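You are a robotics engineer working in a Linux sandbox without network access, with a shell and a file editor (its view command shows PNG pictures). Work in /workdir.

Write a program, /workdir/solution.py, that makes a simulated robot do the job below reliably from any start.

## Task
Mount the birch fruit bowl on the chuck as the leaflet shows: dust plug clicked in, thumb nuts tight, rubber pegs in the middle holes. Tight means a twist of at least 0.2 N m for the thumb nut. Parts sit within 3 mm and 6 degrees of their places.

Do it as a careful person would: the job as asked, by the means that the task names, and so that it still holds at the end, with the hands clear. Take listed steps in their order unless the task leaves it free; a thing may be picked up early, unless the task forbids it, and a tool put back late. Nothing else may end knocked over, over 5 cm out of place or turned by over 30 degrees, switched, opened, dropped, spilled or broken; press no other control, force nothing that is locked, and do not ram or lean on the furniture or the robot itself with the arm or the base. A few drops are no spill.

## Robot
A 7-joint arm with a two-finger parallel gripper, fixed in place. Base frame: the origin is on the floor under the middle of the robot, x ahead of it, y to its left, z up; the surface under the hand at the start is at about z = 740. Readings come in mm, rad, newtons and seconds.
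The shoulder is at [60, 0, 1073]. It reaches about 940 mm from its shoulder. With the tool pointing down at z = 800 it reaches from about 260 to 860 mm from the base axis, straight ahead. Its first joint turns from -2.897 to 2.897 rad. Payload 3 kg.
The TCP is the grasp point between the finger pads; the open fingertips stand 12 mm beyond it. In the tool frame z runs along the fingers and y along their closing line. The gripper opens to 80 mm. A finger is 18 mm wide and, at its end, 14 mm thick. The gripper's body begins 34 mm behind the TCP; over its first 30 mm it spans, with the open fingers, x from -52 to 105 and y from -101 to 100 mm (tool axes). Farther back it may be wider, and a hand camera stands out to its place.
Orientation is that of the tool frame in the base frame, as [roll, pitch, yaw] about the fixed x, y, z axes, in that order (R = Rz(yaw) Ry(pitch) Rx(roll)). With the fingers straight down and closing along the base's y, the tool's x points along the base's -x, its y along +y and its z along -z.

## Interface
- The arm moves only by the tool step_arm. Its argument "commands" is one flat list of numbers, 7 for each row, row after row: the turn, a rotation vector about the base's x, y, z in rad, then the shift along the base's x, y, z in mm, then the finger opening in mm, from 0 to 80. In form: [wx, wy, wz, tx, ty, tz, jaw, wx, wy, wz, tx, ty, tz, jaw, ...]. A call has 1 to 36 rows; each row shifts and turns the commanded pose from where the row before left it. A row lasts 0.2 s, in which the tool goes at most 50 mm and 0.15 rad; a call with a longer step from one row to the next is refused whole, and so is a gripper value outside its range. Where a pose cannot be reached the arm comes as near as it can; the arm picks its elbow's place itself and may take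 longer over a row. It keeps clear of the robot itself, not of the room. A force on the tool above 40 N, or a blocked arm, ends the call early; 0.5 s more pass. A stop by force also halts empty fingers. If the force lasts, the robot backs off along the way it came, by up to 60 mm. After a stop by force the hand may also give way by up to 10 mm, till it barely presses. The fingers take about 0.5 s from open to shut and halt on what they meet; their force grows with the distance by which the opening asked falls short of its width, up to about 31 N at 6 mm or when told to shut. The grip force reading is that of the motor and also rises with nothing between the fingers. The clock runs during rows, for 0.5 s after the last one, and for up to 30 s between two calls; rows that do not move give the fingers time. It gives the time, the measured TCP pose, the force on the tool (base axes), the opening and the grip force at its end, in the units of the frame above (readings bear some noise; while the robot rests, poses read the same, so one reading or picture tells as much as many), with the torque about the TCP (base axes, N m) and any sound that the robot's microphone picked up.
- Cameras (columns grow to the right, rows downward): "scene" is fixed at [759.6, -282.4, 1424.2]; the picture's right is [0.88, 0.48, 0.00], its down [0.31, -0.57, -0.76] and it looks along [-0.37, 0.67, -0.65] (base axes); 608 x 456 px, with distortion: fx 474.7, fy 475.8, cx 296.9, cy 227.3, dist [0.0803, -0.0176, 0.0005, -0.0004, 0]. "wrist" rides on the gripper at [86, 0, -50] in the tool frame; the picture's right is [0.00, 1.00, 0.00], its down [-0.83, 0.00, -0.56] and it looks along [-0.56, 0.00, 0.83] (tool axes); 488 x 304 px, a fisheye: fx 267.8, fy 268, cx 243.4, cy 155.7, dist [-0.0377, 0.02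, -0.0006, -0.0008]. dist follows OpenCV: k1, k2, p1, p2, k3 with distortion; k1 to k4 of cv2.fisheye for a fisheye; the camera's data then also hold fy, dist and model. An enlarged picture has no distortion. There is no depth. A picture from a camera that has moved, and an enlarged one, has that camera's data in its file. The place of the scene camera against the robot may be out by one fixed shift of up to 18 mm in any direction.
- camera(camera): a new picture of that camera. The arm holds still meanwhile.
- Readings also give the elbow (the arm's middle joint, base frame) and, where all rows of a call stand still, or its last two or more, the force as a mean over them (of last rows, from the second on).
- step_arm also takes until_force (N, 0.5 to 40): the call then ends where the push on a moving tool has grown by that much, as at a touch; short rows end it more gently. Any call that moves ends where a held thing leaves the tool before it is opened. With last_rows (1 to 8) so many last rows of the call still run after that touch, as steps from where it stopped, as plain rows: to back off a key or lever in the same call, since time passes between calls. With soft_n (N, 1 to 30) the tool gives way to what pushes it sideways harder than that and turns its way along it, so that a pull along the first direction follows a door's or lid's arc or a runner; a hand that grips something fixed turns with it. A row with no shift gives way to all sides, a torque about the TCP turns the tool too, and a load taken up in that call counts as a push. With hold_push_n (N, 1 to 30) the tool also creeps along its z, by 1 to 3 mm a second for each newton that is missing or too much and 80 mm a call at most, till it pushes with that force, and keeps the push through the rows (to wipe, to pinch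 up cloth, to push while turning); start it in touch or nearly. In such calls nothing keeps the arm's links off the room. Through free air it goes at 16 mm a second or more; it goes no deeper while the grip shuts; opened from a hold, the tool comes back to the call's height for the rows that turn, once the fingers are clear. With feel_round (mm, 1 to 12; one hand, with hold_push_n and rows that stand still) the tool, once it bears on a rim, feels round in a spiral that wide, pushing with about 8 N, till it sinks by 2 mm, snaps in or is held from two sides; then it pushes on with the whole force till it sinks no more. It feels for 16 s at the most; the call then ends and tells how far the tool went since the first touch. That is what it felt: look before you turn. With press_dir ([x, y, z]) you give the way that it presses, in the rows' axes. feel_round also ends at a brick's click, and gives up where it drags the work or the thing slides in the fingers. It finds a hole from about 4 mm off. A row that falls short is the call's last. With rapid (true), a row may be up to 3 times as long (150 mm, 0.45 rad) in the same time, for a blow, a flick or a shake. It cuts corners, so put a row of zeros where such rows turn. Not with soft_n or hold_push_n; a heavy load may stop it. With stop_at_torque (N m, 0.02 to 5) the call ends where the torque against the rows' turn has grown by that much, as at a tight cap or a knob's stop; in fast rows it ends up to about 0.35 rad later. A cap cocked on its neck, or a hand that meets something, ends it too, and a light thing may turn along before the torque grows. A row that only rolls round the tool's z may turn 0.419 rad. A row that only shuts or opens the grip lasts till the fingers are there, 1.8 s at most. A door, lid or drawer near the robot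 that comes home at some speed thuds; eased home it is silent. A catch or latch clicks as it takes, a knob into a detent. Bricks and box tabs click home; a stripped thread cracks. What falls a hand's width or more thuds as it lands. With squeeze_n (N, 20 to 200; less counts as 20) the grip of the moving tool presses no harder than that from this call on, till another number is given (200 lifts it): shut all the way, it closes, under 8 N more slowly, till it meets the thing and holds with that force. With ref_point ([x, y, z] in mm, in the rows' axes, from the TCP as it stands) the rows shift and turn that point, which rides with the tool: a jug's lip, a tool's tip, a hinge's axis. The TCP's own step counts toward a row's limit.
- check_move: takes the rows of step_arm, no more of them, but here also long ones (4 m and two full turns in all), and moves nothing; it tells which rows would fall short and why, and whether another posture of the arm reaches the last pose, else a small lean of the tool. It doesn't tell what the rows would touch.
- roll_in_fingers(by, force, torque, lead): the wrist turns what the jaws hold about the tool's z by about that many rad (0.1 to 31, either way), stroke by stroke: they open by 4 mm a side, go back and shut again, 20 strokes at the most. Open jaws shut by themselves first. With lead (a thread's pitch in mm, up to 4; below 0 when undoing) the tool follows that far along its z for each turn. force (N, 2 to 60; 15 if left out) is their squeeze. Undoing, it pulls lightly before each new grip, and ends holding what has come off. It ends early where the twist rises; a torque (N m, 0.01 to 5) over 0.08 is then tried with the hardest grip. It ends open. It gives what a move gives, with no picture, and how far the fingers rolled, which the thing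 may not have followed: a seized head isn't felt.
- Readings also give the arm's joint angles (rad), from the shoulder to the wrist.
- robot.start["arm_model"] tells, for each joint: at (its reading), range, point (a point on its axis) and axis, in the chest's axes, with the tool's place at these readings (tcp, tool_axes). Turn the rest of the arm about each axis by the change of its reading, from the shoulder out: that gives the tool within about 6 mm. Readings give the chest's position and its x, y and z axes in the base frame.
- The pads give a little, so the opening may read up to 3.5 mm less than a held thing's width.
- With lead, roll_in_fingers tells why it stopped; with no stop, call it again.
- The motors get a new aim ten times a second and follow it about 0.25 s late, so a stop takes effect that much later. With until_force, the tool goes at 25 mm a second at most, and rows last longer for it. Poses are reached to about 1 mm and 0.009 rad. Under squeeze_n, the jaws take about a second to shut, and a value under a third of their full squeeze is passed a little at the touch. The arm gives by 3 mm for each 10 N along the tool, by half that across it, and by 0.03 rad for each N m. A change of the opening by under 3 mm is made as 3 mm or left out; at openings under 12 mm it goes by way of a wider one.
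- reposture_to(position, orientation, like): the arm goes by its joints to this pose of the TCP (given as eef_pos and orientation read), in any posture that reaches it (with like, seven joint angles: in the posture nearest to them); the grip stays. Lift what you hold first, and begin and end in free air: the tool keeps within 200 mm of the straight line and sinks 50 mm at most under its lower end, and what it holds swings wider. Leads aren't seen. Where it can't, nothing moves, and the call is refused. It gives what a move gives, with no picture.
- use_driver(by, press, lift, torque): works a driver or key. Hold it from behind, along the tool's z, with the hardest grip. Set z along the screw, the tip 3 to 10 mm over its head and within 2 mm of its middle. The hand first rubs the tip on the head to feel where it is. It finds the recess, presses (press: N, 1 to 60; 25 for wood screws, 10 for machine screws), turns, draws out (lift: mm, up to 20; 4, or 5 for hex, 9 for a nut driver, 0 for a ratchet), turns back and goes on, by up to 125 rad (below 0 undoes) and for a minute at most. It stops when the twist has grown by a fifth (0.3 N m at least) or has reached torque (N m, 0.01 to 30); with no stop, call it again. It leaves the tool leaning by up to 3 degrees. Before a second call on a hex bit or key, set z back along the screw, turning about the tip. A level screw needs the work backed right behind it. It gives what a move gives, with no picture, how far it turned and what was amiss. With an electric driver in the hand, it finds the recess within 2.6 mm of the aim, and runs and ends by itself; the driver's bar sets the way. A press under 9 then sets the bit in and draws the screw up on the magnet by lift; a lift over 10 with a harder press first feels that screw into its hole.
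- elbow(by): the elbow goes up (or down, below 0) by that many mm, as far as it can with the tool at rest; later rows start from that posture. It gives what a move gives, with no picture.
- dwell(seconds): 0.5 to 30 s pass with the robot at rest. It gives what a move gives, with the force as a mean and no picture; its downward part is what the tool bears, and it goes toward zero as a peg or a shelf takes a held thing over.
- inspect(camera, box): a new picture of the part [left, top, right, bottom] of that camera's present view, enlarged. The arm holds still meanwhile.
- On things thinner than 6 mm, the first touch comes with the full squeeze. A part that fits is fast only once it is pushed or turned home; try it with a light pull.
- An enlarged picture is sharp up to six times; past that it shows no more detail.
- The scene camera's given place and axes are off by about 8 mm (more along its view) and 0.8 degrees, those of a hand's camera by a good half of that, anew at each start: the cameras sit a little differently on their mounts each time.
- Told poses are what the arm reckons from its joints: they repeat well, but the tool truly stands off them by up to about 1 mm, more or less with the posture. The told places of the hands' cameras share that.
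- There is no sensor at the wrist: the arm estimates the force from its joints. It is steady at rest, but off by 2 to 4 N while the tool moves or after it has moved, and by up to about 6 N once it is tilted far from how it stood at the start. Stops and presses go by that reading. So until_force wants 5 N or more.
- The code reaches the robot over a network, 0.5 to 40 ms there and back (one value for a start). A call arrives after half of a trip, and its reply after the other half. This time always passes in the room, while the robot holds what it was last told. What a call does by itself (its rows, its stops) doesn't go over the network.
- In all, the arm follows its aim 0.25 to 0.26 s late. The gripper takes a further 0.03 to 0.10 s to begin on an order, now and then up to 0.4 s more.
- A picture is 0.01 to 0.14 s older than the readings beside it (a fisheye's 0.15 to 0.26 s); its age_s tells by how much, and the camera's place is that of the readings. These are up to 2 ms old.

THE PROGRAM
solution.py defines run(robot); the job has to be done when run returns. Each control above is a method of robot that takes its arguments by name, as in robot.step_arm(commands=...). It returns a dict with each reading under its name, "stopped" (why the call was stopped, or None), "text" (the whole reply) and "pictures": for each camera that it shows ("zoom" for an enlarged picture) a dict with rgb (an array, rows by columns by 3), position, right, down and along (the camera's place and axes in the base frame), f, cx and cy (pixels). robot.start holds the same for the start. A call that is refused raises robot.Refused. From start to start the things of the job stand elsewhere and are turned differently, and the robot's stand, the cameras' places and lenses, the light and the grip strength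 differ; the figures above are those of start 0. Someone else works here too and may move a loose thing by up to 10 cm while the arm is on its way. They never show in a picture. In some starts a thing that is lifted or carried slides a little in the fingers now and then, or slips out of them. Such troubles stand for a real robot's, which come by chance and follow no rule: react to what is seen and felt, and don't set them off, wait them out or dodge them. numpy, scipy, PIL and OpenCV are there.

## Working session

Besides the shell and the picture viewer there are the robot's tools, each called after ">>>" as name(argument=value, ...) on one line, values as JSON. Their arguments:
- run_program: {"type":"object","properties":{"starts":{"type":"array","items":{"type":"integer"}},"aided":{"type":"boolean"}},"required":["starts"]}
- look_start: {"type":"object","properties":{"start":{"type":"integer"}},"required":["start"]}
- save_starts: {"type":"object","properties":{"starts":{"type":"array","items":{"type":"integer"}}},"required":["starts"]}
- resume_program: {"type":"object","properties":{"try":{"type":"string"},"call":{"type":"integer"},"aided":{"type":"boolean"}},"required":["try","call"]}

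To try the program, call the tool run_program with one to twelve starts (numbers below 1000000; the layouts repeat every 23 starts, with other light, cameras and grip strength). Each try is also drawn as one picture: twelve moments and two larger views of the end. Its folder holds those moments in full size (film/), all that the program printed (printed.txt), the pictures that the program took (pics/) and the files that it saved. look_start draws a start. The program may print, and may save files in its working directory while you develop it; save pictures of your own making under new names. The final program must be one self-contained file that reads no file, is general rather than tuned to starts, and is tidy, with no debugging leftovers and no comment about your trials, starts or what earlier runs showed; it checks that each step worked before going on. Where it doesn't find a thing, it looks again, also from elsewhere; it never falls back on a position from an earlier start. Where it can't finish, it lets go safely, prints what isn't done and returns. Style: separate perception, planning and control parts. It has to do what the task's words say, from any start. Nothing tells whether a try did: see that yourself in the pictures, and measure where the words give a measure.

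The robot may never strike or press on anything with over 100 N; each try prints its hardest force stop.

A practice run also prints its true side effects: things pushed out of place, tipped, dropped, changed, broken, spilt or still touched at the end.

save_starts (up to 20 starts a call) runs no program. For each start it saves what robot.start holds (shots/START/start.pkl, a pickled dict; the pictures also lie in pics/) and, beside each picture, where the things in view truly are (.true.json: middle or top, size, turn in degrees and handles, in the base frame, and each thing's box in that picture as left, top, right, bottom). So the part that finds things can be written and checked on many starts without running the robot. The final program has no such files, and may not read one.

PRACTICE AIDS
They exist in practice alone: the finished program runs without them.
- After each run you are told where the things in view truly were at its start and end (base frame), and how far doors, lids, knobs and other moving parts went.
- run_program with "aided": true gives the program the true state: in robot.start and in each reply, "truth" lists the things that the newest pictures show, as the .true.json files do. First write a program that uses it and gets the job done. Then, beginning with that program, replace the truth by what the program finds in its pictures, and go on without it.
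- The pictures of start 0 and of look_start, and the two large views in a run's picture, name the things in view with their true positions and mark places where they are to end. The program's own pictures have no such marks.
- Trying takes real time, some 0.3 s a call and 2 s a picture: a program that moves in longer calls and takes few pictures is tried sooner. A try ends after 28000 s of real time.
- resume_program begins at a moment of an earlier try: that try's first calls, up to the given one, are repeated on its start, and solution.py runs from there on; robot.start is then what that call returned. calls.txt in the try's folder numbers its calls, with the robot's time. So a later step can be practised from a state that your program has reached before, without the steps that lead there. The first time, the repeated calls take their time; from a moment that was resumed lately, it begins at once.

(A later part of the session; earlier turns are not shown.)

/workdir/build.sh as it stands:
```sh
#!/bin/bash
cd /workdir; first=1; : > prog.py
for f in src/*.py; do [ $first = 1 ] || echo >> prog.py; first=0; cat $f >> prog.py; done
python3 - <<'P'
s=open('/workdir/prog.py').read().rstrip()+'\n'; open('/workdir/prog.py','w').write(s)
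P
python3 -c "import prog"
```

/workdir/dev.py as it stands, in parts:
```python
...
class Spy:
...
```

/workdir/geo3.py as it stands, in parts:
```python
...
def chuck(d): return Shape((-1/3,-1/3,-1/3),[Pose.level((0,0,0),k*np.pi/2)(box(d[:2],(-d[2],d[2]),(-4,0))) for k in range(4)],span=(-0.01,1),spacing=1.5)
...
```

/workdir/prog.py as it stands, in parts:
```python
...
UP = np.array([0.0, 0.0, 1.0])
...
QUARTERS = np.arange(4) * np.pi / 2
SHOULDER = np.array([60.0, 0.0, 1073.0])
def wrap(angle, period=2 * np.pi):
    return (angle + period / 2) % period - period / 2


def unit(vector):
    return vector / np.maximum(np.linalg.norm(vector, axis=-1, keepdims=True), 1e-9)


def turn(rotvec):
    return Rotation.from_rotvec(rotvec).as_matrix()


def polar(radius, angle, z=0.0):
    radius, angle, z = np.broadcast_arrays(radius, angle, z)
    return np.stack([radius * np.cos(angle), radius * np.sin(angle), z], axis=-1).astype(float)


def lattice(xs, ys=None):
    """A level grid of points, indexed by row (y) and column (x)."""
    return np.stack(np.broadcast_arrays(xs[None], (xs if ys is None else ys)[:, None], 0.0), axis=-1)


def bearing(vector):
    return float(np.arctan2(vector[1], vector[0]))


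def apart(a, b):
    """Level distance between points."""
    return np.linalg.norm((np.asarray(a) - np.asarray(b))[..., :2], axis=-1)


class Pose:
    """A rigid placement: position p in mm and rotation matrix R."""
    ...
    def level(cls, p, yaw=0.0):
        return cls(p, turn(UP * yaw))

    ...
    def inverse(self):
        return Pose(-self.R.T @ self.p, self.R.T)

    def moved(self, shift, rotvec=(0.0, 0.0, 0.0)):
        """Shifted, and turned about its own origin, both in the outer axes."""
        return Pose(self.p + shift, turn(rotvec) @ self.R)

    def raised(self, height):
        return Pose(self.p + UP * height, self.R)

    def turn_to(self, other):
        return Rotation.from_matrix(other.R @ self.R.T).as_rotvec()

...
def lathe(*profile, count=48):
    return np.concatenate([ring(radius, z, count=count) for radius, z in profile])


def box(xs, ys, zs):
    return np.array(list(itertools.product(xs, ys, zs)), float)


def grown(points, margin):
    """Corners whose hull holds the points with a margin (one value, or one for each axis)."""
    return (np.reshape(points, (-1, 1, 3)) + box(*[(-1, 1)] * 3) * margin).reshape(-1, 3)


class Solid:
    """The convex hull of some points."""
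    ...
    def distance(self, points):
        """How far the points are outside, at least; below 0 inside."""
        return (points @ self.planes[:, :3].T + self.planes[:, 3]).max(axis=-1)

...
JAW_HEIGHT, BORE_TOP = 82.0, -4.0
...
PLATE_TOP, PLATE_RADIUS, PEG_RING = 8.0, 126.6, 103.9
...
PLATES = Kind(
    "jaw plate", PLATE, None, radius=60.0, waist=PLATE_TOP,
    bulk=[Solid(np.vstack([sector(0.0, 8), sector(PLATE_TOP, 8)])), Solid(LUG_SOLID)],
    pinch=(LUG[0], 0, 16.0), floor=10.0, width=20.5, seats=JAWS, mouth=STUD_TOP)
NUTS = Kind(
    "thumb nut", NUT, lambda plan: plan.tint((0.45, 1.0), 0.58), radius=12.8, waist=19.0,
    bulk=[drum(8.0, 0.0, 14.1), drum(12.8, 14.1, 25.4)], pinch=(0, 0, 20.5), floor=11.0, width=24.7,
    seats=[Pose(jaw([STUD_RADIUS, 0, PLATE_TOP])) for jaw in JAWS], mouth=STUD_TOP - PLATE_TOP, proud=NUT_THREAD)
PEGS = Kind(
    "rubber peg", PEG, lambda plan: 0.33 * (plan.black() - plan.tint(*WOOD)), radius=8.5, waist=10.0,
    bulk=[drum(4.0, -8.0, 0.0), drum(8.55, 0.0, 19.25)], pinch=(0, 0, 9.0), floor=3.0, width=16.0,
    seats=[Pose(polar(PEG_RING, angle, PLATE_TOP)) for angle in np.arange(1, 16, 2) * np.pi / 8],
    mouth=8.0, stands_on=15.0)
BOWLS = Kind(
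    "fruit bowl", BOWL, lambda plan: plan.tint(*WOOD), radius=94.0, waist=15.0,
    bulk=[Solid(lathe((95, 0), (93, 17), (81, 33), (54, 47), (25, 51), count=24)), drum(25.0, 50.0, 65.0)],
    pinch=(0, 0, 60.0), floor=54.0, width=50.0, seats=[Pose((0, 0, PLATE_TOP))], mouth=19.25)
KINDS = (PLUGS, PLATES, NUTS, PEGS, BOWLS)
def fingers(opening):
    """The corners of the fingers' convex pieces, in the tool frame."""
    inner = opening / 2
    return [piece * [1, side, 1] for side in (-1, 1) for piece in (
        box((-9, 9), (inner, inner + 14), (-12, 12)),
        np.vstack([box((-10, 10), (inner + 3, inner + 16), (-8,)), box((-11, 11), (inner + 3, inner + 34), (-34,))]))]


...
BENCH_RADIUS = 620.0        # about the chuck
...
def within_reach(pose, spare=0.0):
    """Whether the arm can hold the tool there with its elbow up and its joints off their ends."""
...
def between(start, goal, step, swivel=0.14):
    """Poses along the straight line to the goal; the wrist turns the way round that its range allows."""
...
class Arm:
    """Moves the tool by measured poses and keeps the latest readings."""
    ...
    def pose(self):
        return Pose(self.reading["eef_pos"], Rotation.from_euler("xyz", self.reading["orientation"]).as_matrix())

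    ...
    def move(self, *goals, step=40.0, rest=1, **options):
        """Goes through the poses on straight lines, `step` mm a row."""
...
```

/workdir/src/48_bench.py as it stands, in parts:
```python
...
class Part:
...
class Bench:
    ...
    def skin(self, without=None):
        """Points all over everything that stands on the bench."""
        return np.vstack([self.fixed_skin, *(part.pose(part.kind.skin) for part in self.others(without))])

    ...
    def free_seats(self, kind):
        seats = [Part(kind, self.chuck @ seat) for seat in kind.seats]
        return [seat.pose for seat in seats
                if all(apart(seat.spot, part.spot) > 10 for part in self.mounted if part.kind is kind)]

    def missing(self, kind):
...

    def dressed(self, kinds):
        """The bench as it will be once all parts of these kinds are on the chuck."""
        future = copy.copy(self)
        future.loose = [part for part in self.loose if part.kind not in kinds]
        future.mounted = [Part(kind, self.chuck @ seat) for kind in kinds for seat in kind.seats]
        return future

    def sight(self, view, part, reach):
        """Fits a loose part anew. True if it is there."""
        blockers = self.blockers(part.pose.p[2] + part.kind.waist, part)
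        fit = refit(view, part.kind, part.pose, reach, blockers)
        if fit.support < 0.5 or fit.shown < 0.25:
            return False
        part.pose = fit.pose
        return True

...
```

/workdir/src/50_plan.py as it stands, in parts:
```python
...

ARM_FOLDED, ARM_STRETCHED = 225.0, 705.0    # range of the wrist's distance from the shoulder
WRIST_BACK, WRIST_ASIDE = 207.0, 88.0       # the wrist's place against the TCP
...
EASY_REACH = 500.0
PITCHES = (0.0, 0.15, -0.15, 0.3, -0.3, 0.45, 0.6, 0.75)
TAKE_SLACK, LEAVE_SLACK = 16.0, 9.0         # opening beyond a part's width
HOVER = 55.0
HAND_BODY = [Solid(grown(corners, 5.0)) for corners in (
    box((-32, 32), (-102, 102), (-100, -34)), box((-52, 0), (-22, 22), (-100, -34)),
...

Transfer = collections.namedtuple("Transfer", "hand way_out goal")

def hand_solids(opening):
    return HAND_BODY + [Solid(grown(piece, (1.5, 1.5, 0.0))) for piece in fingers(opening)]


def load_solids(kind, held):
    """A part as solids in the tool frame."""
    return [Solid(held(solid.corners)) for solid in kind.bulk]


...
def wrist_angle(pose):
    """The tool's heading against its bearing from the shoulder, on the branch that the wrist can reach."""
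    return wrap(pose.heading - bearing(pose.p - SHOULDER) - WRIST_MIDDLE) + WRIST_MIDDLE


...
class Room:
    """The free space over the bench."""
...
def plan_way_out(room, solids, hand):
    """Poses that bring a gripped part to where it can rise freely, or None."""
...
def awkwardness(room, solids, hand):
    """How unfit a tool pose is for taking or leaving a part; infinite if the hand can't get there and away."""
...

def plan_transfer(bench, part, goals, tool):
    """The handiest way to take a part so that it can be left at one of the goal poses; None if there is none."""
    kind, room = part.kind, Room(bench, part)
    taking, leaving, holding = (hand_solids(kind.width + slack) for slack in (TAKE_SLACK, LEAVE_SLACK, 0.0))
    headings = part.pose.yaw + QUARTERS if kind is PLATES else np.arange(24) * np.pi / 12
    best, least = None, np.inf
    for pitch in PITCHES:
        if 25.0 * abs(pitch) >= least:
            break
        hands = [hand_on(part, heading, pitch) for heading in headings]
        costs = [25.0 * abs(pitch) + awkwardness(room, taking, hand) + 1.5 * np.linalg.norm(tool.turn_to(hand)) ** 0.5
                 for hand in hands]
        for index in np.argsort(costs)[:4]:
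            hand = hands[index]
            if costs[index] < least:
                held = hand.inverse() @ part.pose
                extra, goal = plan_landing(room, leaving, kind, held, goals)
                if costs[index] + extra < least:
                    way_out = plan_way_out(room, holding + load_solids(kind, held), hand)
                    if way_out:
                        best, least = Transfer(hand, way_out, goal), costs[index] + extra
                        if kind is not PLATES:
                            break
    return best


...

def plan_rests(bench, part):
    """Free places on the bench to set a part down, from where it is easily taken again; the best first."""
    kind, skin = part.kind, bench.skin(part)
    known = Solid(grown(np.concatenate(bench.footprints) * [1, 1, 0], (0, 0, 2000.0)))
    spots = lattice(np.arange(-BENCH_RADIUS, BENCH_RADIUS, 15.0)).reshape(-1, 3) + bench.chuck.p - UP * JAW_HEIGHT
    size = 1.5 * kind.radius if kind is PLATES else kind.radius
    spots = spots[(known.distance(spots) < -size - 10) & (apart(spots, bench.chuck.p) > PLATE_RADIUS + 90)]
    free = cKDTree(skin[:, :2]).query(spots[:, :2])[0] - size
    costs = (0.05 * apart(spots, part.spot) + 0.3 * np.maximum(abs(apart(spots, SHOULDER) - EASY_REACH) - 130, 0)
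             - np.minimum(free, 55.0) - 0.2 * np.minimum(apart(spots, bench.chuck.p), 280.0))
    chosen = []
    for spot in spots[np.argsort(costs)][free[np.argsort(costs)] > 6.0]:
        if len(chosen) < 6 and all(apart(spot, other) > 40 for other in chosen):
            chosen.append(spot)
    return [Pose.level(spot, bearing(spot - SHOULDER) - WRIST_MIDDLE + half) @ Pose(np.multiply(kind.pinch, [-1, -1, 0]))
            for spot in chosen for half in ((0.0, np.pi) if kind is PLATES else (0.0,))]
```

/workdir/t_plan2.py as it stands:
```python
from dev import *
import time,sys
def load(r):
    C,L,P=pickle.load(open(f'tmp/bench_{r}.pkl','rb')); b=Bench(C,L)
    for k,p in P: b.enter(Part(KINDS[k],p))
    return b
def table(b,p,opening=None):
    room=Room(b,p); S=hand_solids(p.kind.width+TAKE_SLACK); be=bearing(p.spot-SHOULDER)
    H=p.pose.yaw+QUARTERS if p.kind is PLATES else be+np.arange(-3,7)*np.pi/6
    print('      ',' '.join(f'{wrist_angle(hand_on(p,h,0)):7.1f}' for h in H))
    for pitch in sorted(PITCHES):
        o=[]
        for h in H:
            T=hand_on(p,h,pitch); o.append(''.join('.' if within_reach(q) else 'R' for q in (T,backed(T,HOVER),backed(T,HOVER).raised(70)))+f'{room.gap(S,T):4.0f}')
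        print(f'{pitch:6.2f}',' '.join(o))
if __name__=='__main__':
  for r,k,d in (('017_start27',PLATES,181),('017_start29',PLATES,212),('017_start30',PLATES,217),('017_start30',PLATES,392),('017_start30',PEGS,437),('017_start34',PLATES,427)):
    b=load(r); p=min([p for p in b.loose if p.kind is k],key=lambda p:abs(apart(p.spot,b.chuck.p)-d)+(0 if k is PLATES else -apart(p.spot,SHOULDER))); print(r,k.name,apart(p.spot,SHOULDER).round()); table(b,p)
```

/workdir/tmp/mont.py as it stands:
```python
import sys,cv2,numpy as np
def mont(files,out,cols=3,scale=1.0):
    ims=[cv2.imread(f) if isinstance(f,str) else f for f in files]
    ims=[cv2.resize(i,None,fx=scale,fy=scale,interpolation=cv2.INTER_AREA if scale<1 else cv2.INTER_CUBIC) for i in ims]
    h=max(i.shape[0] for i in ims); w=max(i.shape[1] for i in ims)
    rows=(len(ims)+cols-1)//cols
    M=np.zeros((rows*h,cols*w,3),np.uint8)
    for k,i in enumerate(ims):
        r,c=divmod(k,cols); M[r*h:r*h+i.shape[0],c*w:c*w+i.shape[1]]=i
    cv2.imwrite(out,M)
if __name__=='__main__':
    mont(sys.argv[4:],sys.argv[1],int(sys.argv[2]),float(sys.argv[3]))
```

```bash
cd /workdir && python3 - <<'P'
s=open('src/50_plan.py').read()
s=s.replace("225.0, 705.0 ","225.0, 713.0 ")
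s=s.replace("PITCHES = (0.0, 0.15, -0.15, 0.3, -0.3, 0.45, 0.6, 0.75)","PITCHES = (0.0, 0.15, -0.15, 0.3, -0.3, -0.4, 0.45, 0.55, 0.65, 0.75)")
s=s.replace("grown(corners, 5.0)","grown(corners, (5.0, 5.0, 3.0))")
a=s.index("def plan_transfer"); b=s.index("def plan_rests")
s=s[:a]+'''def grips(part, pitch):
    """Tool poses that take a part, each with the part's pose in the tool frame and its cost.

    A plate that is taken askew swings into line as the fingers shut.
    """
    if part.kind is not PLATES:
        return [(hand, hand.inverse() @ part.pose, 0.0)
                for hand in (hand_on(part, heading, pitch) for heading in np.arange(24) * np.pi / 12)]
    return [(hand_on(part, heading + skew, pitch), hand_on(part, heading, pitch).inverse() @ part.pose, 90.0 * abs(skew))
            for heading in part.pose.yaw + QUARTERS for skew in (0.0, 0.35, -0.35)]


def plan_transfer(bench, part, goals, tool):
    """The handiest way to take a part so that it can be left at one of the goal poses; None if there is none."""
    kind, room = part.kind, Room(bench, part)
    taking, leaving, holding = (hand_solids(kind.width + slack) for slack in (TAKE_SLACK, LEAVE_SLACK, 0.0))
    best, least = None, np.inf
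    for pitch in PITCHES:
        if 25.0 * abs(pitch) >= least:
            break
        options = [(25.0 * abs(pitch) + cost + awkwardness(room, taking, hand) + np.linalg.norm(tool.turn_to(hand)) ** 0.5,
                    hand, held) for hand, held, cost in grips(part, pitch)]
        landing = None
        for cost, hand, held in sorted(options, key=lambda option: option[0])[:6]:
            if cost >= least:
                break
            if landing is None or kind is PLATES:
                landing = plan_landing(room, leaving, kind, held, goals)
            extra, leaving_hand = landing
            way_out = cost + extra < least and plan_way_out(room, holding + load_solids(kind, held), hand)
            if way_out:
                best, least = Transfer(hand, held, way_out, leaving_hand @ held), cost + extra
    return best


def plan_landing(room, solids, kind, held, goals):
    """The cost of the handiest tool pose that leaves a part, held in this way, at one of the goals, and that pose."""
    least, best = np.inf, None
    for rank, goal in enumerate(goals):
        for spin in [0.0] if kind is PLATES else np.arange(16) * np.pi / 8:
            hand = goal @ Pose.level((0, 0, 0), spin) @ held.inverse()
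            if 2.0 * rank < least:
                least, best = min((least, best), (2.0 * rank + awkwardness(room, solids, hand), hand), key=lambda pair: pair[0])
    return least, best


'''+s[b:]
s=s.replace('"hand way_out goal"','"hand held way_out goal"')
open('src/50_plan.py','w').write(s)
s=open('src/48_bench.py').read()
s=s.replace('''        seats = [Part(kind, self.chuck @ seat) for seat in kind.seats]
        return [seat.pose for seat in seats
                if all(apart(seat.spot, part.spot) > 10 for part in self.mounted if part.kind is kind)]
''','''        """Where parts of this kind are yet to be set down on the chuck, the farthest from the arm first."""
        seats = [Part(kind, self.chuck @ seat.raised(kind.proud)) for seat in kind.seats]
        return [seat.pose for seat in sorted(seats, key=lambda seat: -apart(seat.spot, SHOULDER))
                if all(apart(seat.spot, part.spot) > 10 for part in self.mounted if part.kind is kind)]
''')
open('src/48_bench.py','w').write(s)
P
./build.sh
cat > t_plan.py <<'E'
from t_plan2 import *
def desc(b,p,T): return f"d{apart(p.spot,b.chuck.p):.0f} r{apart(p.spot,SHOULDER):.0f} "+(f"p{np.pi-T.hand.lean:.2f} w{wrist_angle(T.hand):.1f} o{apart(T.way_out[1].p,T.hand.p):.0f}" if T else 'NONE')
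def rest(b,p,tool,out):
    R=plan_rests(b,p); T=plan_transfer(b,p,R,tool); out.append(f'REST{len(R)} '+desc(b,p,T))
    if T: p.pose=T.goal
    return T
def play(b):
    tool=Pose.tool(b.chuck.p+UP*100,bearing(b.chuck.p-SHOULDER))
    for kind in KINDS:
        out=[]; t=time.time()
        if kind is PLATES:
            for k in (NUTS,BOWLS):
                f=b.dressed(KINDS[:KINDS.index(k)])
                for p in [p for p in b.loose if p.kind is k]:
                    if not plan_transfer(f,p,f.free_seats(k),tool): rest(b,p,tool,out)
        while any(p.kind is kind for p in b.loose):
            P=sorted([p for p in b.loose if p.kind is kind],key=lambda p:-apart(p.spot,SHOULDER))
            for p in P:
                T=plan_transfer(b,p,b.free_seats(kind),tool)
                if T: break
            if T:
                d=desc(b,p,T)
                if 'p0.00' not in d or not d.endswith('o0'): out.append(d)
                b.loose.remove(p); b.mounted.append(Part(kind,T.goal.raised(-kind.proud)))
            elif not rest(b,P[0],tool,out) or len(out)>8: b.loose.remove(P[0])
        if out: print('  ',kind.name[-4:],f'{time.time()-t:.0f}s',' | '.join(out))
if __name__=='__main__':
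  for r in ['016_start23','016_start24','017_start27','017_start29','017_start30','017_start34']:
    print(r); play(load(r))
E
python3 t_plan.py
```

```text
016_start23
   late 2s REST6 d161 r431 p0.00 w0.3 o0 | d396 r828 p0.30 w3.1 o0 | d195 r713 p0.45 w0.9 o0
016_start24
   late 2s d229 r463 p0.45 w1.7 o0
    nut 1s d172 r528 p0.40 w1.4 o0
    peg 2s d438 r803 p0.15 w-0.4 o0
017_start27
   late 5s REST6 d159 r445 p0.15 w0.6 o0 | d204 r617 p0.15 w1.1 o0 | REST12 d181 r357 p0.00 w-0.7 o0
   bowl 3s d168 r581 p0.30 w1.9 o80
017_start29
   late 3s REST6 d159 r405 p0.00 w1.9 o0 | REST6 d122 r341 NONE | d180 r532 p0.65 w1.5 o25
    nut 1s REST6 d122 r341 NONE
017_start30
   late 2s REST6 d122 r596 p0.75 w3.0 o0 | d392 r859 p0.55 w3.1 o0 | REST12 d217 r819 NONE
    peg 2s d437 r860 p0.45 w2.9 o0 | d392 r839 p0.30 w2.8 o0 | d432 r817 p0.15 w-0.5 o0
017_start34
   late 3s REST6 d95 r445 p0.65 w2.9 o0 | d182 r680 p0.45 w0.9 o0 | REST12 d427 r863 NONE
   bowl 1s d195 r549 p0.15 w1.2 o50
```

```bash
cd /workdir && cat > /tmp/a.py <<'E'
import sys; sys.path.insert(0,'/workdir')
from t_plan2 import *
for r,k,d in (('017_start29',NUTS,122),('017_start30',PLATES,217),('017_start34',PLATES,427)):
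    b=load(r); p=min([p for p in b.loose if p.kind is k],key=lambda p:abs(apart(p.spot,b.chuck.p)-d)); print(r,k.name,apart(p.spot,SHOULDER).round())
    if k is NUTS: table(b,p); print(wrap(bearing(b.chuck.p-p.spot)-bearing(p.spot-SHOULDER)), wrap(bearing(p.spot-b.chuck.p)-b.chuck.yaw,np.pi/2))
    room=Room(b,p); S=hand_solids(k.width+16); R=plan_rests(b,p); print([(q(k.pinch)[:2].round().tolist()) for q in R[::2]])
    for pitch in PITCHES:
        for hand,held,c in grips(p,pitch):
            a=awkwardness(room,S,hand)
            if a<1e3: print(pitch,round(wrist_angle(hand),1),round(a),round(plan_landing(room,hand_solids(k.width+9),k,held,R)[0],1),plan_way_out(room,hand_solids(k.width)+load_solids(k,held),hand) is not None)
E
python3 /tmp/a.py
```

```text
017_start29 thumb nut 341.0
          -1.6    -1.0    -0.5    -0.0     0.5     1.0     1.6     2.1     2.6     3.1
 -0.40 RRR -29 ..R -23 .RR -12 .RR   9 .RR   9 ..R -15 ... -35 ... -32 ... -29 ... -23
 -0.30 RRR -26 ..R -23 .RR -13 .RR   4 .RR   5 ..R -20 ... -34 ... -27 ... -26 ... -23
 -0.15 RRR -25 ... -23 ..R -14 .RR  -2 ..R  -0 ... -24 ... -27 ... -23 ... -23 ... -23
  0.00 ... -25 ... -21 ... -16 ...  -6 ...  -6 ... -31 ... -25 ... -21 ... -22 ... -23
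  0.15 RRR -27 ... -23 ... -20 ... -12 ... -16 ... -33 ... -25 ... -23 ..R -17 .RR -15
  0.30 RRR -34 ... -27 ... -26 ... -17 ... -26 ... -30 ... -26 ..R -23 .RR -13 .RR  -6
  0.45 RRR -33 ... -33 ... -30 ... -24 ... -33 ... -33 ... -30 ..R -23 .RR -12 .RR   3
  0.55 RRR -36 ... -35 ... -33 ... -28 ... -36 ... -35 ... -33 ..R -25 .RR -11 .RR   9
  0.65 RRR -31 R.. -35 ... -35 ... -32 ... -36 ... -36 ... -35 ..R -26 .RR  -7 .RR  10
  0.75 RRR -28 RRR -35 ... -36 ... -36 ... -35 ... -36 ... -36 ..R -26 .RR  -3 .RR  10
0.27772764781395365 -0.5400221721325167
[[394.0, -240.0], [379.0, 270.0], [424.0, -270.0]]
017_start30 jaw plate 819.0
[[420.0, 678.0]]
0.15 3.0 21 6.5 True
0.15 2.7 8 6.5 True
-0.15 -0.1 18 2.5 True
-0.15 -0.4 7 2.5 True
0.3 3.0 9 inf True
0.3 2.7 2 inf True
-0.3 -0.1 7 2.5 True
-0.3 -0.4 1 2.5 True
-0.4 -0.1 11 7.2 True
-0.4 -0.4 5 7.2 True
0.45 3.0 15 inf True
0.45 2.7 2 inf True
0.55 2.7 2 inf True
0.65 2.7 2 inf True
0.75 2.7 9 inf True
017_start34 jaw plate 863.0
[[198.0, 763.0], [183.0, 718.0], [243.0, 778.0]]
0.55 2.7 8 inf True
0.65 2.7 8 inf True
0.75 2.7 9 inf True
```

```bash
cd /workdir && cat > /tmp/a.py <<'E'
import sys; sys.path.insert(0,'/workdir')
from t_plan2 import *
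import t_plan
def rest(b,p,tool,out):
    R=plan_rests(b,p); T=plan_transfer(b,p,R,tool); k=p.kind
    if T: p.pose=T.goal; print('rest',T.goal.p); return T
    print([(q(k.pinch)[:2].round().tolist()) for q in R[::2]],p.spot); room=Room(b,p); S=hand_solids(k.width+16)
    for pitch in PITCHES:
        for hand,held,c in grips(p,pitch):
            a=awkwardness(room,S,hand)
            if a<1e3: print(pitch,round(wrist_angle(hand),1),round(a),round(plan_landing(room,hand_solids(k.width+9),k,held,R)[0],1),plan_way_out(room,hand_solids(k.width)+load_solids(k,held),hand) is not None)
t_plan.rest=rest
for r in ('017_start30','017_start34'): t_plan.play(load(r))
E
python3 /tmp/a.py; python3 - <<'P'
import pickle
s=pickle.load(open('/workdir/shots/0/start.pkl','rb')); 
for j in s['arm_model']['joints']: print(j)
print({k:v for k,v in s['arm_model'].items() if k!='joints'})
P
```

```text
rest [645.47 168.33 740.1 ]
[[270.0, 588.0], [240.0, 618.0], [285.0, 633.0], [210.0, 648.0], [255.0, 663.0], [315.0, 663.0]] [484.34 700.27 756.1 ]
   late 2s d392 r859 p0.55 w3.1 o0
    peg 2s d437 r860 p0.45 w2.9 o0 | d392 r839 p0.30 w2.8 o0 | d432 r817 p0.15 w-0.5 o0
rest [167.67 612.75 739.63]
[[213.0, 763.0], [258.0, 733.0], [288.0, 703.0], [183.0, 733.0], [258.0, 778.0], [333.0, 688.0]] [201.1  851.88 755.63]
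0.55 2.7 8 inf True
0.65 2.7 8 inf True
0.75 2.7 9 inf True
   late 3s d182 r680 p0.45 w0.9 o0
   bowl 1s d195 r549 p0.15 w1.2 o50Traceback (most recent call last):
  File "<stdin>", line 3, in <module>
KeyError: 'joints'
```

```bash
cd /workdir && python3 - <<'P'
import pickle
s=pickle.load(open('/workdir/shots/0/start.pkl','rb')); print(str(s['arm_model'])[:1500])
P
cat > solution.py <<'E'
import sys; sys.path.insert(0,'/workdir')
from dev import *
import re
def run(robot):
    s=Spy(robot); a=Arm(s); b=0.3
    home=Pose.tool(SHOULDER*[1,1,0]+polar(480,b,1000),b); a.move(home); f=open('reach.txt','w')
    for far in (0,1):
      for w in (0.3,-1.0,1.6,2.9):
        for pitch in (-0.4,-0.2,0,0.3,0.6):
            o=[]
            for z in (767,820,890):
                g=Pose.tool(SHOULDER*[1,1,0]+polar(600 if far else 480,b,z),b+w,pitch); P=[a.pose]+between(a.pose,g,200,1.0); n=len(P)-1
                P+=[g.moved(polar((10 if far else -10)*k,b)) for k in range(1,37-n)]
                rows=sum([[*map(float,p.turn_to(q)),*map(float,q.p-p.p),80.0] for p,q in zip(P,P[1:])],[])
                t=robot.check_move(commands=rows)['text']
                mine=next((apart(p.p,SHOULDER) for p in P[n:] if not within_reach(p)),0)
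                print(far,w,pitch,z,n,round(mine),t.replace('\n',' '),file=f,flush=True)
E
```

```text
{'at': [0.66514, -0.22358, 0.02042, 2.27259, 0.00524, 1.0931, 0.6826], 'range': [[-2.86234, 2.86234], [-1.72788, 1.72788], [-2.86234, 2.86234], [0.10472, 3.03687], [-2.86234, 2.86234], [-0.57596, 3.12414], [-3.64774, 2.07694]], 'point': [[60.0, 0.0, 0.0], [60.0, 0.0, 0.0], [4.9, -43.2, 308.1], [67.1, 7.7, 326.4], [360.8, 247.1, 222.9], [360.8, 247.1, 222.9], [429.0, 302.6, 115.9]], 'axis': [[0.0, 0.0, 1.0], [-0.6172, 0.7868, 0.0], [-0.1744, -0.1368, 0.9751], [-0.6328, 0.7743, -0.0045], [0.6887, 0.5602, -0.4603], [-0.6309, 0.7758, 0.0001], [-0.0005, -0.0002, -1.0]], 'slides': [False, False, False, False, False, False, False], 'tcp': [429.0, 302.6, 15.9], 'tool_axes': [[-1.0, -0.0001, 0.0005], [-0.0001, 1.0, -0.0002], [-0.0005, -0.0002, -1.0]]}
```

>>> run_program(starts=[0])

```text
start 0: the program ran to its end; ended at 2 s after 122 calls; force stops 0; side effects: none; picture: runs/018_start0/film.png
truly, at the start (base frame, mm): jaw plate middle [215.0, 478.0, 750.0], turned 142.0 degrees; jaw plate middle [372.0, 646.0, 750.0], turned 118.0 degrees; jaw plate middle [245.0, 802.0, 750.0], turned -105.0 degrees; jaw plate middle [80.0, 637.0, 750.0], turned -83.0 degrees; rubber peg middle [643.0, 127.0, 761.0], turned -45.0 degrees; rubber peg middle [676.0, 95.0, 761.0], turned -45.0 degrees; rubber peg middle [679.0, 163.0, 761.0], turned -45.0 degrees; rubber peg middle [711.0, 130.0, 761.0], turned -45.0 degrees; rubber peg middle [714.0, 198.0, 761.0], turned -45.0 degrees; rubber peg middle [747.0, 165.0, 761.0], turned -45.0 degrees; rubber peg middle [750.0, 233.0, 761.0], turned -45.0 degrees; rubber peg middle [782.0, 201.0, 761.0],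 turned -45.0 degrees; birch fruit bowl middle [607.0, 319.0, 772.0], turned -24.0 degrees; dust plug middle [306.0, 394.0, 753.0], turned -93.0 degrees; thumb nut middle [368.0, 302.0, 752.0], turned -28.0 degrees; thumb nut middle [405.0, 209.0, 752.0], turned -158.0 degrees
truly, at the end (base frame, mm): jaw plate middle [215.0, 478.0, 750.0], turned 142.0 degrees; jaw plate middle [372.0, 646.0, 750.0], turned 118.0 degrees; jaw plate middle [245.0, 802.0, 750.0], turned -105.0 degrees; jaw plate middle [80.0, 637.0, 750.0], turned -83.0 degrees; rubber peg middle [643.0, 127.0, 761.0], turned -45.0 degrees; rubber peg middle [676.0, 95.0, 761.0], turned -45.0 degrees; rubber peg middle [679.0, 163.0, 761.0], turned -45.0 degrees; rubber peg middle [711.0, 130.0, 761.0], turned -45.0 degrees; rubber peg middle [714.0, 198.0, 761.0], turned -45.0 degrees; rubber peg middle [747.0, 165.0, 761.0], turned -45.0 degrees; rubber peg middle [750.0, 233.0, 761.0], turned -45.0 degrees; rubber peg middle [782.0, 201.0, 761.0], turned -45.0 degrees; birch fruit bowl middle [607.0, 319.0, 772.0], turned -24.0 degrees; dust plug middle [306.0, 394.0, 753.0], turned -93.0 degrees; thumb nut middle [368.0, 302.0, 752.0], turned -28.0 degrees; thumb nut middle [405.0, 209.0, 752.0], turned -158.0 degrees
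```

```bash
cd /workdir && sed -n '1p;8p;70p' runs/018_start0/reach.txt | cut -c1-600
```

```text
0 0.3 -0.4 767 2 320 would fall short: row 28, 29, 30, 31, 32, 33, 34, 35, 36 (row 28: the arm would meet the robot's body; short by 9.0 mm and 0.0 rad; no clear posture reaches the last pose from here)
0 0.3 0 820 1 300 would fall short: row 25, 26, 27, 28, 29, 30, 31, 32, 33, 34, 35, 36 (row 25: joint 4 at its end (1 is at the shoulder); short by 11.0 mm and 0.0 rad; no clear posture reaches the last pose from here)
1 0.3 0.3 767 2 740 would fall short: row 17, 18, 19, 20, 21, 22, 23, 24, 25, 26, 27, 28, 29, 30, 31, 32, 33, 34, 35, 36 (row 17: the arm is stretched; short by 11.0 mm and 0.0 rad; no clear posture reaches the last pose from here)
```

```bash
cd /workdir && python3 - <<'P'
import re
L=open('runs/018_start0/reach.txt').read().strip().split('\n')
for i in range(0,len(L),3):
    o=[]
    for l in L[i:i+3]:
        far,w,pitch,z,n,mine=l.split()[:6]; m=re.search(r'\(row (\d+): ([^;]*); short by ([\d.]+) mm and ([\d.]+)',l)
        if not m: o.append(f'{mine:>4}  all          '); continue
        k=int(m[1])-int(n); r=600+10*k-float(m[3]) if far=='1' else 480-10*k+float(m[3])
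        why=m[2].replace('the arm would meet the robot\'s ','').replace('the arm is ','').replace(' at its end (1 is at the shoulder)','')
        o.append(f'{mine:>4} {r:4.0f} {why[:9]:9}')
    print(far,f'{w:>4} {pitch:>4}',' |'.join(o))
P
```

```text
0  0.3 -0.4  320  229 body      | 360  220 body      | 380  225 body     
0  0.3 -0.2  310  220 body      | 340  200 body      | 350  305 body     
0  0.3    0  290  212 joint 4,  | 300  251 joint 4   | 310  276 body     
0  0.3  0.3  230  176 joint 4   | 240  205 body      | 240  209 body     
0  0.3  0.6  160  155 joint 4   | 180  148 body      | 180  149 body     
0 -1.0 -0.4  300  209 body      | 330  228 body      | 340  305 body     
0 -1.0 -0.2  300  198 body      | 320  270 joint 4,  | 330  293 body     
0 -1.0    0  290  188 body      | 300  251 joint 4   | 310  276 body     
0 -1.0  0.3  250  198 joint 4   | 260  218 joint 4   | 270  230 body     
0 -1.0  0.6  180  158 body      | 200  158 joint 4   | 210  155 body     
0  1.6 -0.4  260  205 body      | 280  238 joint 4   | 290  245 joint 4  
0  1.6 -0.2  280  205 body      | 300  249 joint 4   | 300  264 body     
0  1.6    0  290  206 body      | 300  254 joint 4   | 310  278 body     
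0  1.6  0.3  270  206 body      | 290  260 joint 4   | 300  269 body     
0  1.6  0.6  220  206 body      | 260  236 joint 4   | 280  246 body     
0  2.9 -0.4  210  175 joint 4,  | 220  190 joint 4,  | 220  189 body     
0  2.9 -0.2  250  214 joint 4,  | 260  230 joint 4,  | 260  234 body     
0  2.9    0  290  160 body      | 300  266 joint 4,  | 310  278 body     
0  2.9  0.3  320  181 joint 4,  | 350  195 joint 4,  | 360  323 body     
0  2.9  0.6  310  239 joint 4,  | 360  258 joint 4   | 400  260 joint 4  
1  0.3 -0.4  860  861 stretched | 870  870 stretched | 880  876 stretched
1  0.3 -0.2  830  833 stretched | 840  840 stretched | 840  843 stretched
1  0.3    0  800  799 stretched | 800  805 stretched | 810  806 stretched
1  0.3  0.3  740  739 stretched | 740  744 stretched | 740  743 stretched
1  0.3  0.6  670  675 stretched | 680  679 stretched | 680  679 stretched
1 -1.0 -0.4  830  832 stretched | 840  840 stretched | 840  844 stretched
1 -1.0 -0.2  820  817 stretched | 820  824 stretched | 830  826 stretched
1 -1.0    0  800  799 stretched | 800  804 stretched | 810  805 stretched
1 -1.0  0.3  760  764 stretched | 770  768 stretched | 770  768 stretched
1 -1.0  0.6  720  723 stretched | 730  728 stretched | 730  730 stretched
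1  1.6 -0.4  790  792 stretched | 800  798 stretched | 800  800 stretched
1  1.6 -0.2  800  797 stretched | 800  803 stretched | 800  804 stretched
1  1.6    0  800  800 stretched | 800  805 stretched | 810  806 stretched
1  1.6  0.3  800  798 stretched | 800  804 stretched | 810  806 stretched
1  1.6  0.6  790  790 stretched | 790  797 stretched | 800  801 stretched
1  2.9 -0.4  720  717 stretched | 720  721 stretched | 720  720 stretched
1  2.9 -0.2  760  760 stretched | 760  764 stretched | 760  763 stretched
1  2.9    0  800  800 stretched | 800  805 stretched | 810  806 stretched
1  2.9  0.3  850  849 stretched | 860  857 stretched | 860  861 stretched
1  2.9  0.6  880  881 stretched | 890  892 stretched | 900  901 stretched
```

```bash
cd /workdir
cat > src/50_plan.py <<'E'
# ============================================================================
# Planning
# ============================================================================

ARM_FOLDED, ARM_STRETCHED = 175.0, 709.0    # range of the wrist's distance from the shoulder
WRIST_BACK, WRIST_ASIDE = 207.0, 88.0       # the wrist's place against the TCP
WRIST_MIDDLE, WRIST_SWING = 0.785, 2.55     # range of wrist_angle
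EASY_REACH = 500.0
PITCHES = (0.0, 0.15, -0.15, 0.3, -0.3, -0.4, 0.45, 0.55, 0.65, 0.75)
PITCH_COST = 25.0
TAKE_SLACK, LEAVE_SLACK = 16.0, 9.0         # opening beyond a part's width
HOVER = 55.0
HAND_BODY = [Solid(grown(corners, (5.0, 5.0, 3.0))) for corners in (
    box((-32, 32), (-102, 102), (-100, -34)), box((-52, 0), (-22, 22), (-100, -34)),
    box((32, 105), (-18, 18), (-100, -34)), lathe((65, -280), (65, -100), count=8))]

Transfer = collections.namedtuple("Transfer", "cost hand held way_out goal")


def hand_solids(opening):
    return HAND_BODY + [Solid(grown(piece, (1.5, 1.5, 0.0))) for piece in fingers(opening)]


def load_solids(kind, held):
    """A part as solids in the tool frame."""
    return [Solid(held(solid.corners)) for solid in kind.bulk]


def backed(hand, distance):
    return hand @ Pose((0.0, 0.0, -distance))


def wrist_angle(pose):
    """The tool's heading against its bearing from the shoulder, on the branch that the wrist can reach."""
    return wrap(pose.heading - bearing(pose.p - SHOULDER) - WRIST_MIDDLE) + WRIST_MIDDLE


def reach_to_spare(pose):
    """About how many mm the arm, with its elbow up, is from the end of its reach with the tool there."""
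    along, outward = pose.R[:, 2], unit((pose.p - SHOULDER) * [1, 1, 0])
    wrist = pose([0.0, 0.0, -WRIST_BACK]) - WRIST_ASIDE * unit(outward - along * (outward @ along))
    stretch, sideways = np.linalg.norm(wrist - SHOULDER), abs(np.cross(outward, along)[2])
    return min(ARM_STRETCHED - stretch, 0.3 * (stretch - ARM_FOLDED),
               100 * (WRIST_SWING - 1.5 * sideways - abs(wrist_angle(pose) - WRIST_MIDDLE)))


def between(start, goal, step):
    """Poses along the straight line to the goal; the wrist turns the way round that its range allows."""
    swing = wrist_angle(goal) - wrist_angle(start) + wrap(bearing(goal.p - SHOULDER) - bearing(start.p - SHOULDER))
    tip = Rotation.from_matrix(turn(-UP * swing) @ goal.R @ start.R.T).as_rotvec()
    count = int(max(1, np.ceil(np.linalg.norm(goal.p - start.p) / step), np.ceil((abs(swing) + np.linalg.norm(tip)) / 0.14)))
    return [Pose(start.p + (goal.p - start.p) * t, turn(UP * swing * t) @ turn(tip * t) @ start.R)
            for t in np.arange(1, count + 1) / count]


def trace(path, step):
    return [pose for start, goal in zip(path, path[1:]) for pose in between(start, goal, step)]


class Room:
    """The free space over the bench."""

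    FAR = 25.0

    def __init__(self, bench, without=None):
        self.points, self.table = bench.skin(without), bench.table

    def gap(self, solids, pose):
        """The least distance, up to FAR, from the solids at this pose to anything on the bench, or to its top."""
        corners = pose(np.concatenate([solid.corners for solid in solids]))
        points = (self.within(self.points, corners) - pose.p) @ pose.R
        gaps = [solid.distance(self.within(points, solid.corners)).min(initial=self.FAR) for solid in solids]
        return min(*gaps, corners[:, 2].min() - self.table)

    def within(self, points, corners):
        for axis in (2, 1, 0):
            along = points[:, axis]
            points = points[(along > corners[:, axis].min() - self.FAR) & (along < corners[:, axis].max() + self.FAR)]
        return points

    def passable(self, solids, poses, margin=0.0, spare=0.0):
        return (all(reach_to_spare(pose) > spare for pose in poses)
                and all(self.gap(solids, pose) > margin for pose in poses))


def plan_route(room, solids, start, goal):
    """Poses that lead up, across and down to the goal, no higher than is needed; None if there are none."""
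    for margin, rise, pull in itertools.product((18.0, 3.0), np.arange(0.0, 330.0, 20.0), (0.0, 1.0)):
        height = max(start.p[2], goal.p[2]) + rise
        first, last = (pose.raised(height - pose.p[2]) for pose in (start, goal))
        across = [first, *between(first, last, 20.0)]
        middle = across[len(across) // 2]
        outward = (middle.p - SHOULDER) * [1, 1, 0]
        middle = middle.moved(pull * (EASY_REACH * unit(outward) - outward))
        if room.passable(solids, trace([first, middle, last], 20.0), margin, -3.0):
            return [first, middle, last, goal]
    return None


def plan_way_out(room, solids, hand):
    """Poses that bring a gripped part to where it can rise freely, or None."""
    shifts = [np.zeros(3), *(polar(distance, angle) for distance in (25, 50, 80, 120) for angle in np.arange(12) * np.pi / 6)]
    for shift, rise in itertools.product(shifts, (12.0, 22.0, 6.0)):
        way = [hand.raised(rise), hand.raised(rise).moved(shift)]
        if room.passable(solids, trace([*way, way[1].raised(110.0)], 12.0), 3.0, -2.0):
            return way
    return None


def hand_on(part, heading, pitch):
    """The tool pose that pinches a part near the fingertips."""
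    pose = Pose.tool(part.spot, heading, pitch)
    lowest = pose(box((-9, 9), (0,), (6,)))[:, 2].min()
    return backed(pose, 6.0).raised(max(0.0, part.pose.p[2] + part.kind.floor - lowest))


def grips(part, pitch):
    """Tool poses that take a part, each with the part's pose in the tool frame and a cost.

    A plate that is taken askew swings into line as the fingers shut.
    """
    if part.kind is not PLATES:
        return [(hand, hand.inverse() @ part.pose, 0.0)
                for hand in (hand_on(part, heading, pitch) for heading in np.arange(24) * np.pi / 12)]
    return [(hand_on(part, heading + skew, pitch), hand_on(part, heading, pitch).inverse() @ part.pose, 90.0 * abs(skew))
            for heading in part.pose.yaw + QUARTERS for skew in (0.0, 0.35, -0.35)]


def awkwardness(room, solids, hand):
    """How unfit a tool pose is for taking or leaving a part; infinite if the hand can't get there and away."""
    approach = [*(backed(hand, distance) for distance in np.linspace(0.0, HOVER, 4)),
                *(backed(hand, HOVER).raised(height) for height in (30.0, 70.0))]
    if not room.passable(solids, approach):
        return np.inf
    shortfalls = (15.0 - room.gap(HAND_BODY, hand), 8.0 - room.gap(solids[len(HAND_BODY):], hand.raised(6.0)),
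                  0.5 * (15.0 - min(map(reach_to_spare, approach))))
    return np.maximum(shortfalls, 0.0).sum() + abs(wrist_angle(hand) - 0.3)


def plan_landing(room, kind, held, goals):
    """The cost of the handiest tool pose that leaves a part, held in this way, at one of the goals, and that pose."""
    solids, least, best = hand_solids(kind.width + LEAVE_SLACK), np.inf, None
    for rank, goal in enumerate(goals):
        for spin in [0.0] if kind is PLATES else np.arange(16) * np.pi / 8:
            hand, cost = goal @ Pose.level((0, 0, 0), spin) @ held.inverse(), 12.0 * rank / len(goals)
            if cost < least and (cost := cost + awkwardness(room, solids, hand)) < least:
                least, best = cost, hand
    return least, best


def plan_transfer(bench, part, goals, tool, failed=()):
    """The handiest way to take a part and leave it at one of the goal poses; None if there is none.

    Grips like the tool's present pose are preferred, and grips like those that have failed are avoided.
    """
    kind, room = part.kind, Room(bench, part)
    taking, holding = hand_solids(kind.width + TAKE_SLACK), hand_solids(kind.width)
    best = Transfer(np.inf, None, None, None, None)
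    for pitch in PITCHES:
        if PITCH_COST * abs(pitch) >= best.cost:
            break
        options = [(cost + PITCH_COST * abs(pitch) + awkwardness(room, taking, hand) + np.linalg.norm(tool.turn_to(hand)) ** 0.5
                    + sum(20.0 for bad in failed if apart(bad.p, hand.p) < 20 and np.linalg.norm(bad.turn_to(hand)) < 0.3),
                    hand, held) for hand, held, cost in grips(part, pitch)]
        landing = None
        for cost, hand, held in sorted(options, key=lambda option: option[0])[:6]:
            if cost >= best.cost:
                break
            if landing is None or kind is PLATES:
                extra, leaving = plan_landing(room, kind, held, goals)
                landing = extra, leaving and leaving @ held
            way_out = cost + landing[0] < best.cost and plan_way_out(room, holding + load_solids(kind, held), hand)
            if way_out:
                best = Transfer(cost + landing[0], hand, held, way_out, landing[1])
    return best if best.hand else None


def plan_rests(bench, part):
    """Free places on the bench to set a part down, from where it is easily taken again; the best first."""
    kind = part.kind
    known = Solid(grown(np.concatenate(bench.footprints), (0, 0, 100.0)))
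    spots = lattice(np.arange(-BENCH_RADIUS, BENCH_RADIUS, 15.0)).reshape(-1, 3) + bench.chuck.p - UP * JAW_HEIGHT
    size = 1.5 * kind.radius if kind is PLATES else kind.radius
    spots = spots[(known.distance(spots) < -size) & (apart(spots, bench.chuck.p) > PLATE_RADIUS + 90)]
    free = cKDTree(bench.skin(part)[:, :2]).query(spots[:, :2])[0] - size
    costs = (0.15 * apart(spots, part.spot) + 0.4 * np.maximum(abs(apart(spots, SHOULDER) - EASY_REACH) - 150, 0)
             - np.minimum(free, 40.0) - 0.3 * np.minimum(apart(spots, bench.chuck.p), 260.0))
    chosen = []
    for index in np.argsort(costs):
        if free[index] > 6.0 and len(chosen) < 4 and all(apart(spots[index], other) > 40 for other in chosen):
            chosen.append(spots[index])
    yaws = np.add.outer([-0.8, -0.15, -1.45], [0.0, np.pi]).ravel() if kind is PLATES else [0.0]
    return [Pose.level(spot, bearing(spot - SHOULDER) + yaw) @ Pose(np.multiply(kind.pinch, [-1, -1, 0]))
            for spot in chosen for yaw in yaws]


def parts_in_the_way(bench, part, goal, tool):
    """The loose parts that would be much harder to take once this part and the others of its kind are on the chuck."""
    def cost(bench, other):
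        plan = plan_transfer(bench, other, plan_rests(bench, other), tool)
        return plan.cost if plan else np.inf

    def future(other):
        return bench.dressed(part, [goal] if other.kind is part.kind else bench.free_seats(part.kind))

    return [other for other in bench.loose if other is not part and apart(other.spot, bench.chuck.p) < PLATE_RADIUS + 130
            and cost(future(other), other) > cost(bench, other) + 20.0]

E
python3 - <<'P'
s=open('src/48_bench.py').read()
a=s.index("    def dressed"); b=s.index("    def sight(")
s=s[:a]+'''    def dressed(self, part, seats):
        """The bench as it will be with this part gone from its place, and ones like it at the seats."""
        future = copy.copy(self)
        future.loose = [other for other in self.loose if other is not part]
        future.mounted = self.mounted + [Part(part.kind, seat) for seat in seats]
        return future

'''+s[b:]
open('src/48_bench.py','w').write(s)
P
./build.sh
cat > t_plan.py <<'E'
from t_plan2 import *
def desc(b,p,T): return f"{p.kind.name[-4:]} d{apart(p.spot,b.chuck.p):.0f} r{apart(p.spot,SHOULDER):.0f} "+(f"c{T.cost:.0f} p{np.pi-T.hand.lean:.2f} w{wrist_angle(T.hand):.1f} o{apart(T.way_out[1].p,T.hand.p):.0f}" if T else 'NONE')
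def rest(b,p,tool,out):
    R=plan_rests(b,p); T=plan_transfer(b,p,R,tool); out.append(f'REST{len(R)} '+desc(b,p,T))
    if T: p.pose=T.goal
    return T
def play(b):
    tool=Pose.tool(b.chuck.p+UP*100,bearing(b.chuck.p-SHOULDER))
    for kind in KINDS:
        out=[]; t=time.time()
        while any(p.kind is kind for p in b.loose):
            P=sorted([p for p in b.loose if p.kind is kind],key=lambda p:-apart(p.spot,SHOULDER) if kind is PEGS else apart(p.spot,b.chuck.p))
            for p in P[:8 if kind is PEGS else 1]:
                T=plan_transfer(b,p,b.free_seats(kind),tool)
                if T: break
            if T:
                if kind is PLATES:
                    W=parts_in_the_way(b,p,T.goal,tool)
                    if W and len(out)<8: rest(b,W[0],tool,out); continue
                d=desc(b,p,T)
                if T.cost>15: out.append(d)
                b.loose.remove(p); b.mounted.append(Part(kind,T.goal.raised(-kind.proud)))
            elif not rest(b,P[0],tool,out) or len(out)>8: b.loose.remove(P[0])
        if out: print('  ',f'{time.time()-t:.0f}s',' | '.join(out))
if __name__=='__main__':
  for r in ['016_start23','016_start24','017_start27','017_start29','017_start30','017_start34']:
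    print(r); play(load(r))
E
sed -i 's/within_reach(q)/reach_to_spare(q)>0/' t_plan2.py; python3 t_plan.py
```

```text
016_start23
   7s REST4  nut d161 r431 c0 p0.00 w0.3 o0
016_start24
   1s  nut d172 r528 c20 p0.30 w1.4 o0
017_start27
   24s REST4  nut d159 r445 c9 p0.15 w0.6 o0 | late d181 r357 c42 p0.00 w0.6 o0
017_start29
   8s REST4  nut d159 r405 c5 p0.00 w1.9 o0 | REST4  nut d122 r341 c19 p0.15 w0.3 o0
017_start30
   8s REST12 late d217 r819 c16 p0.30 w-0.1 o0 | REST4  nut d122 r596 c45 p0.75 w3.0 o25 | late d392 r859 c52 p0.55 w3.1 o0
   3s  peg d437 r860 c43 p0.45 w2.9 o0 |  peg d392 r839 c28 p0.30 w2.8 o0 |  peg d432 r817 c19 p0.15 w-0.2 o0
017_start34
   17s REST4  nut d95 r445 c36 p0.65 w2.9 o0 | late d182 r680 c25 p0.45 w0.9 o0 | REST24 late d427 r863 c58 p0.65 w2.7 o0
```

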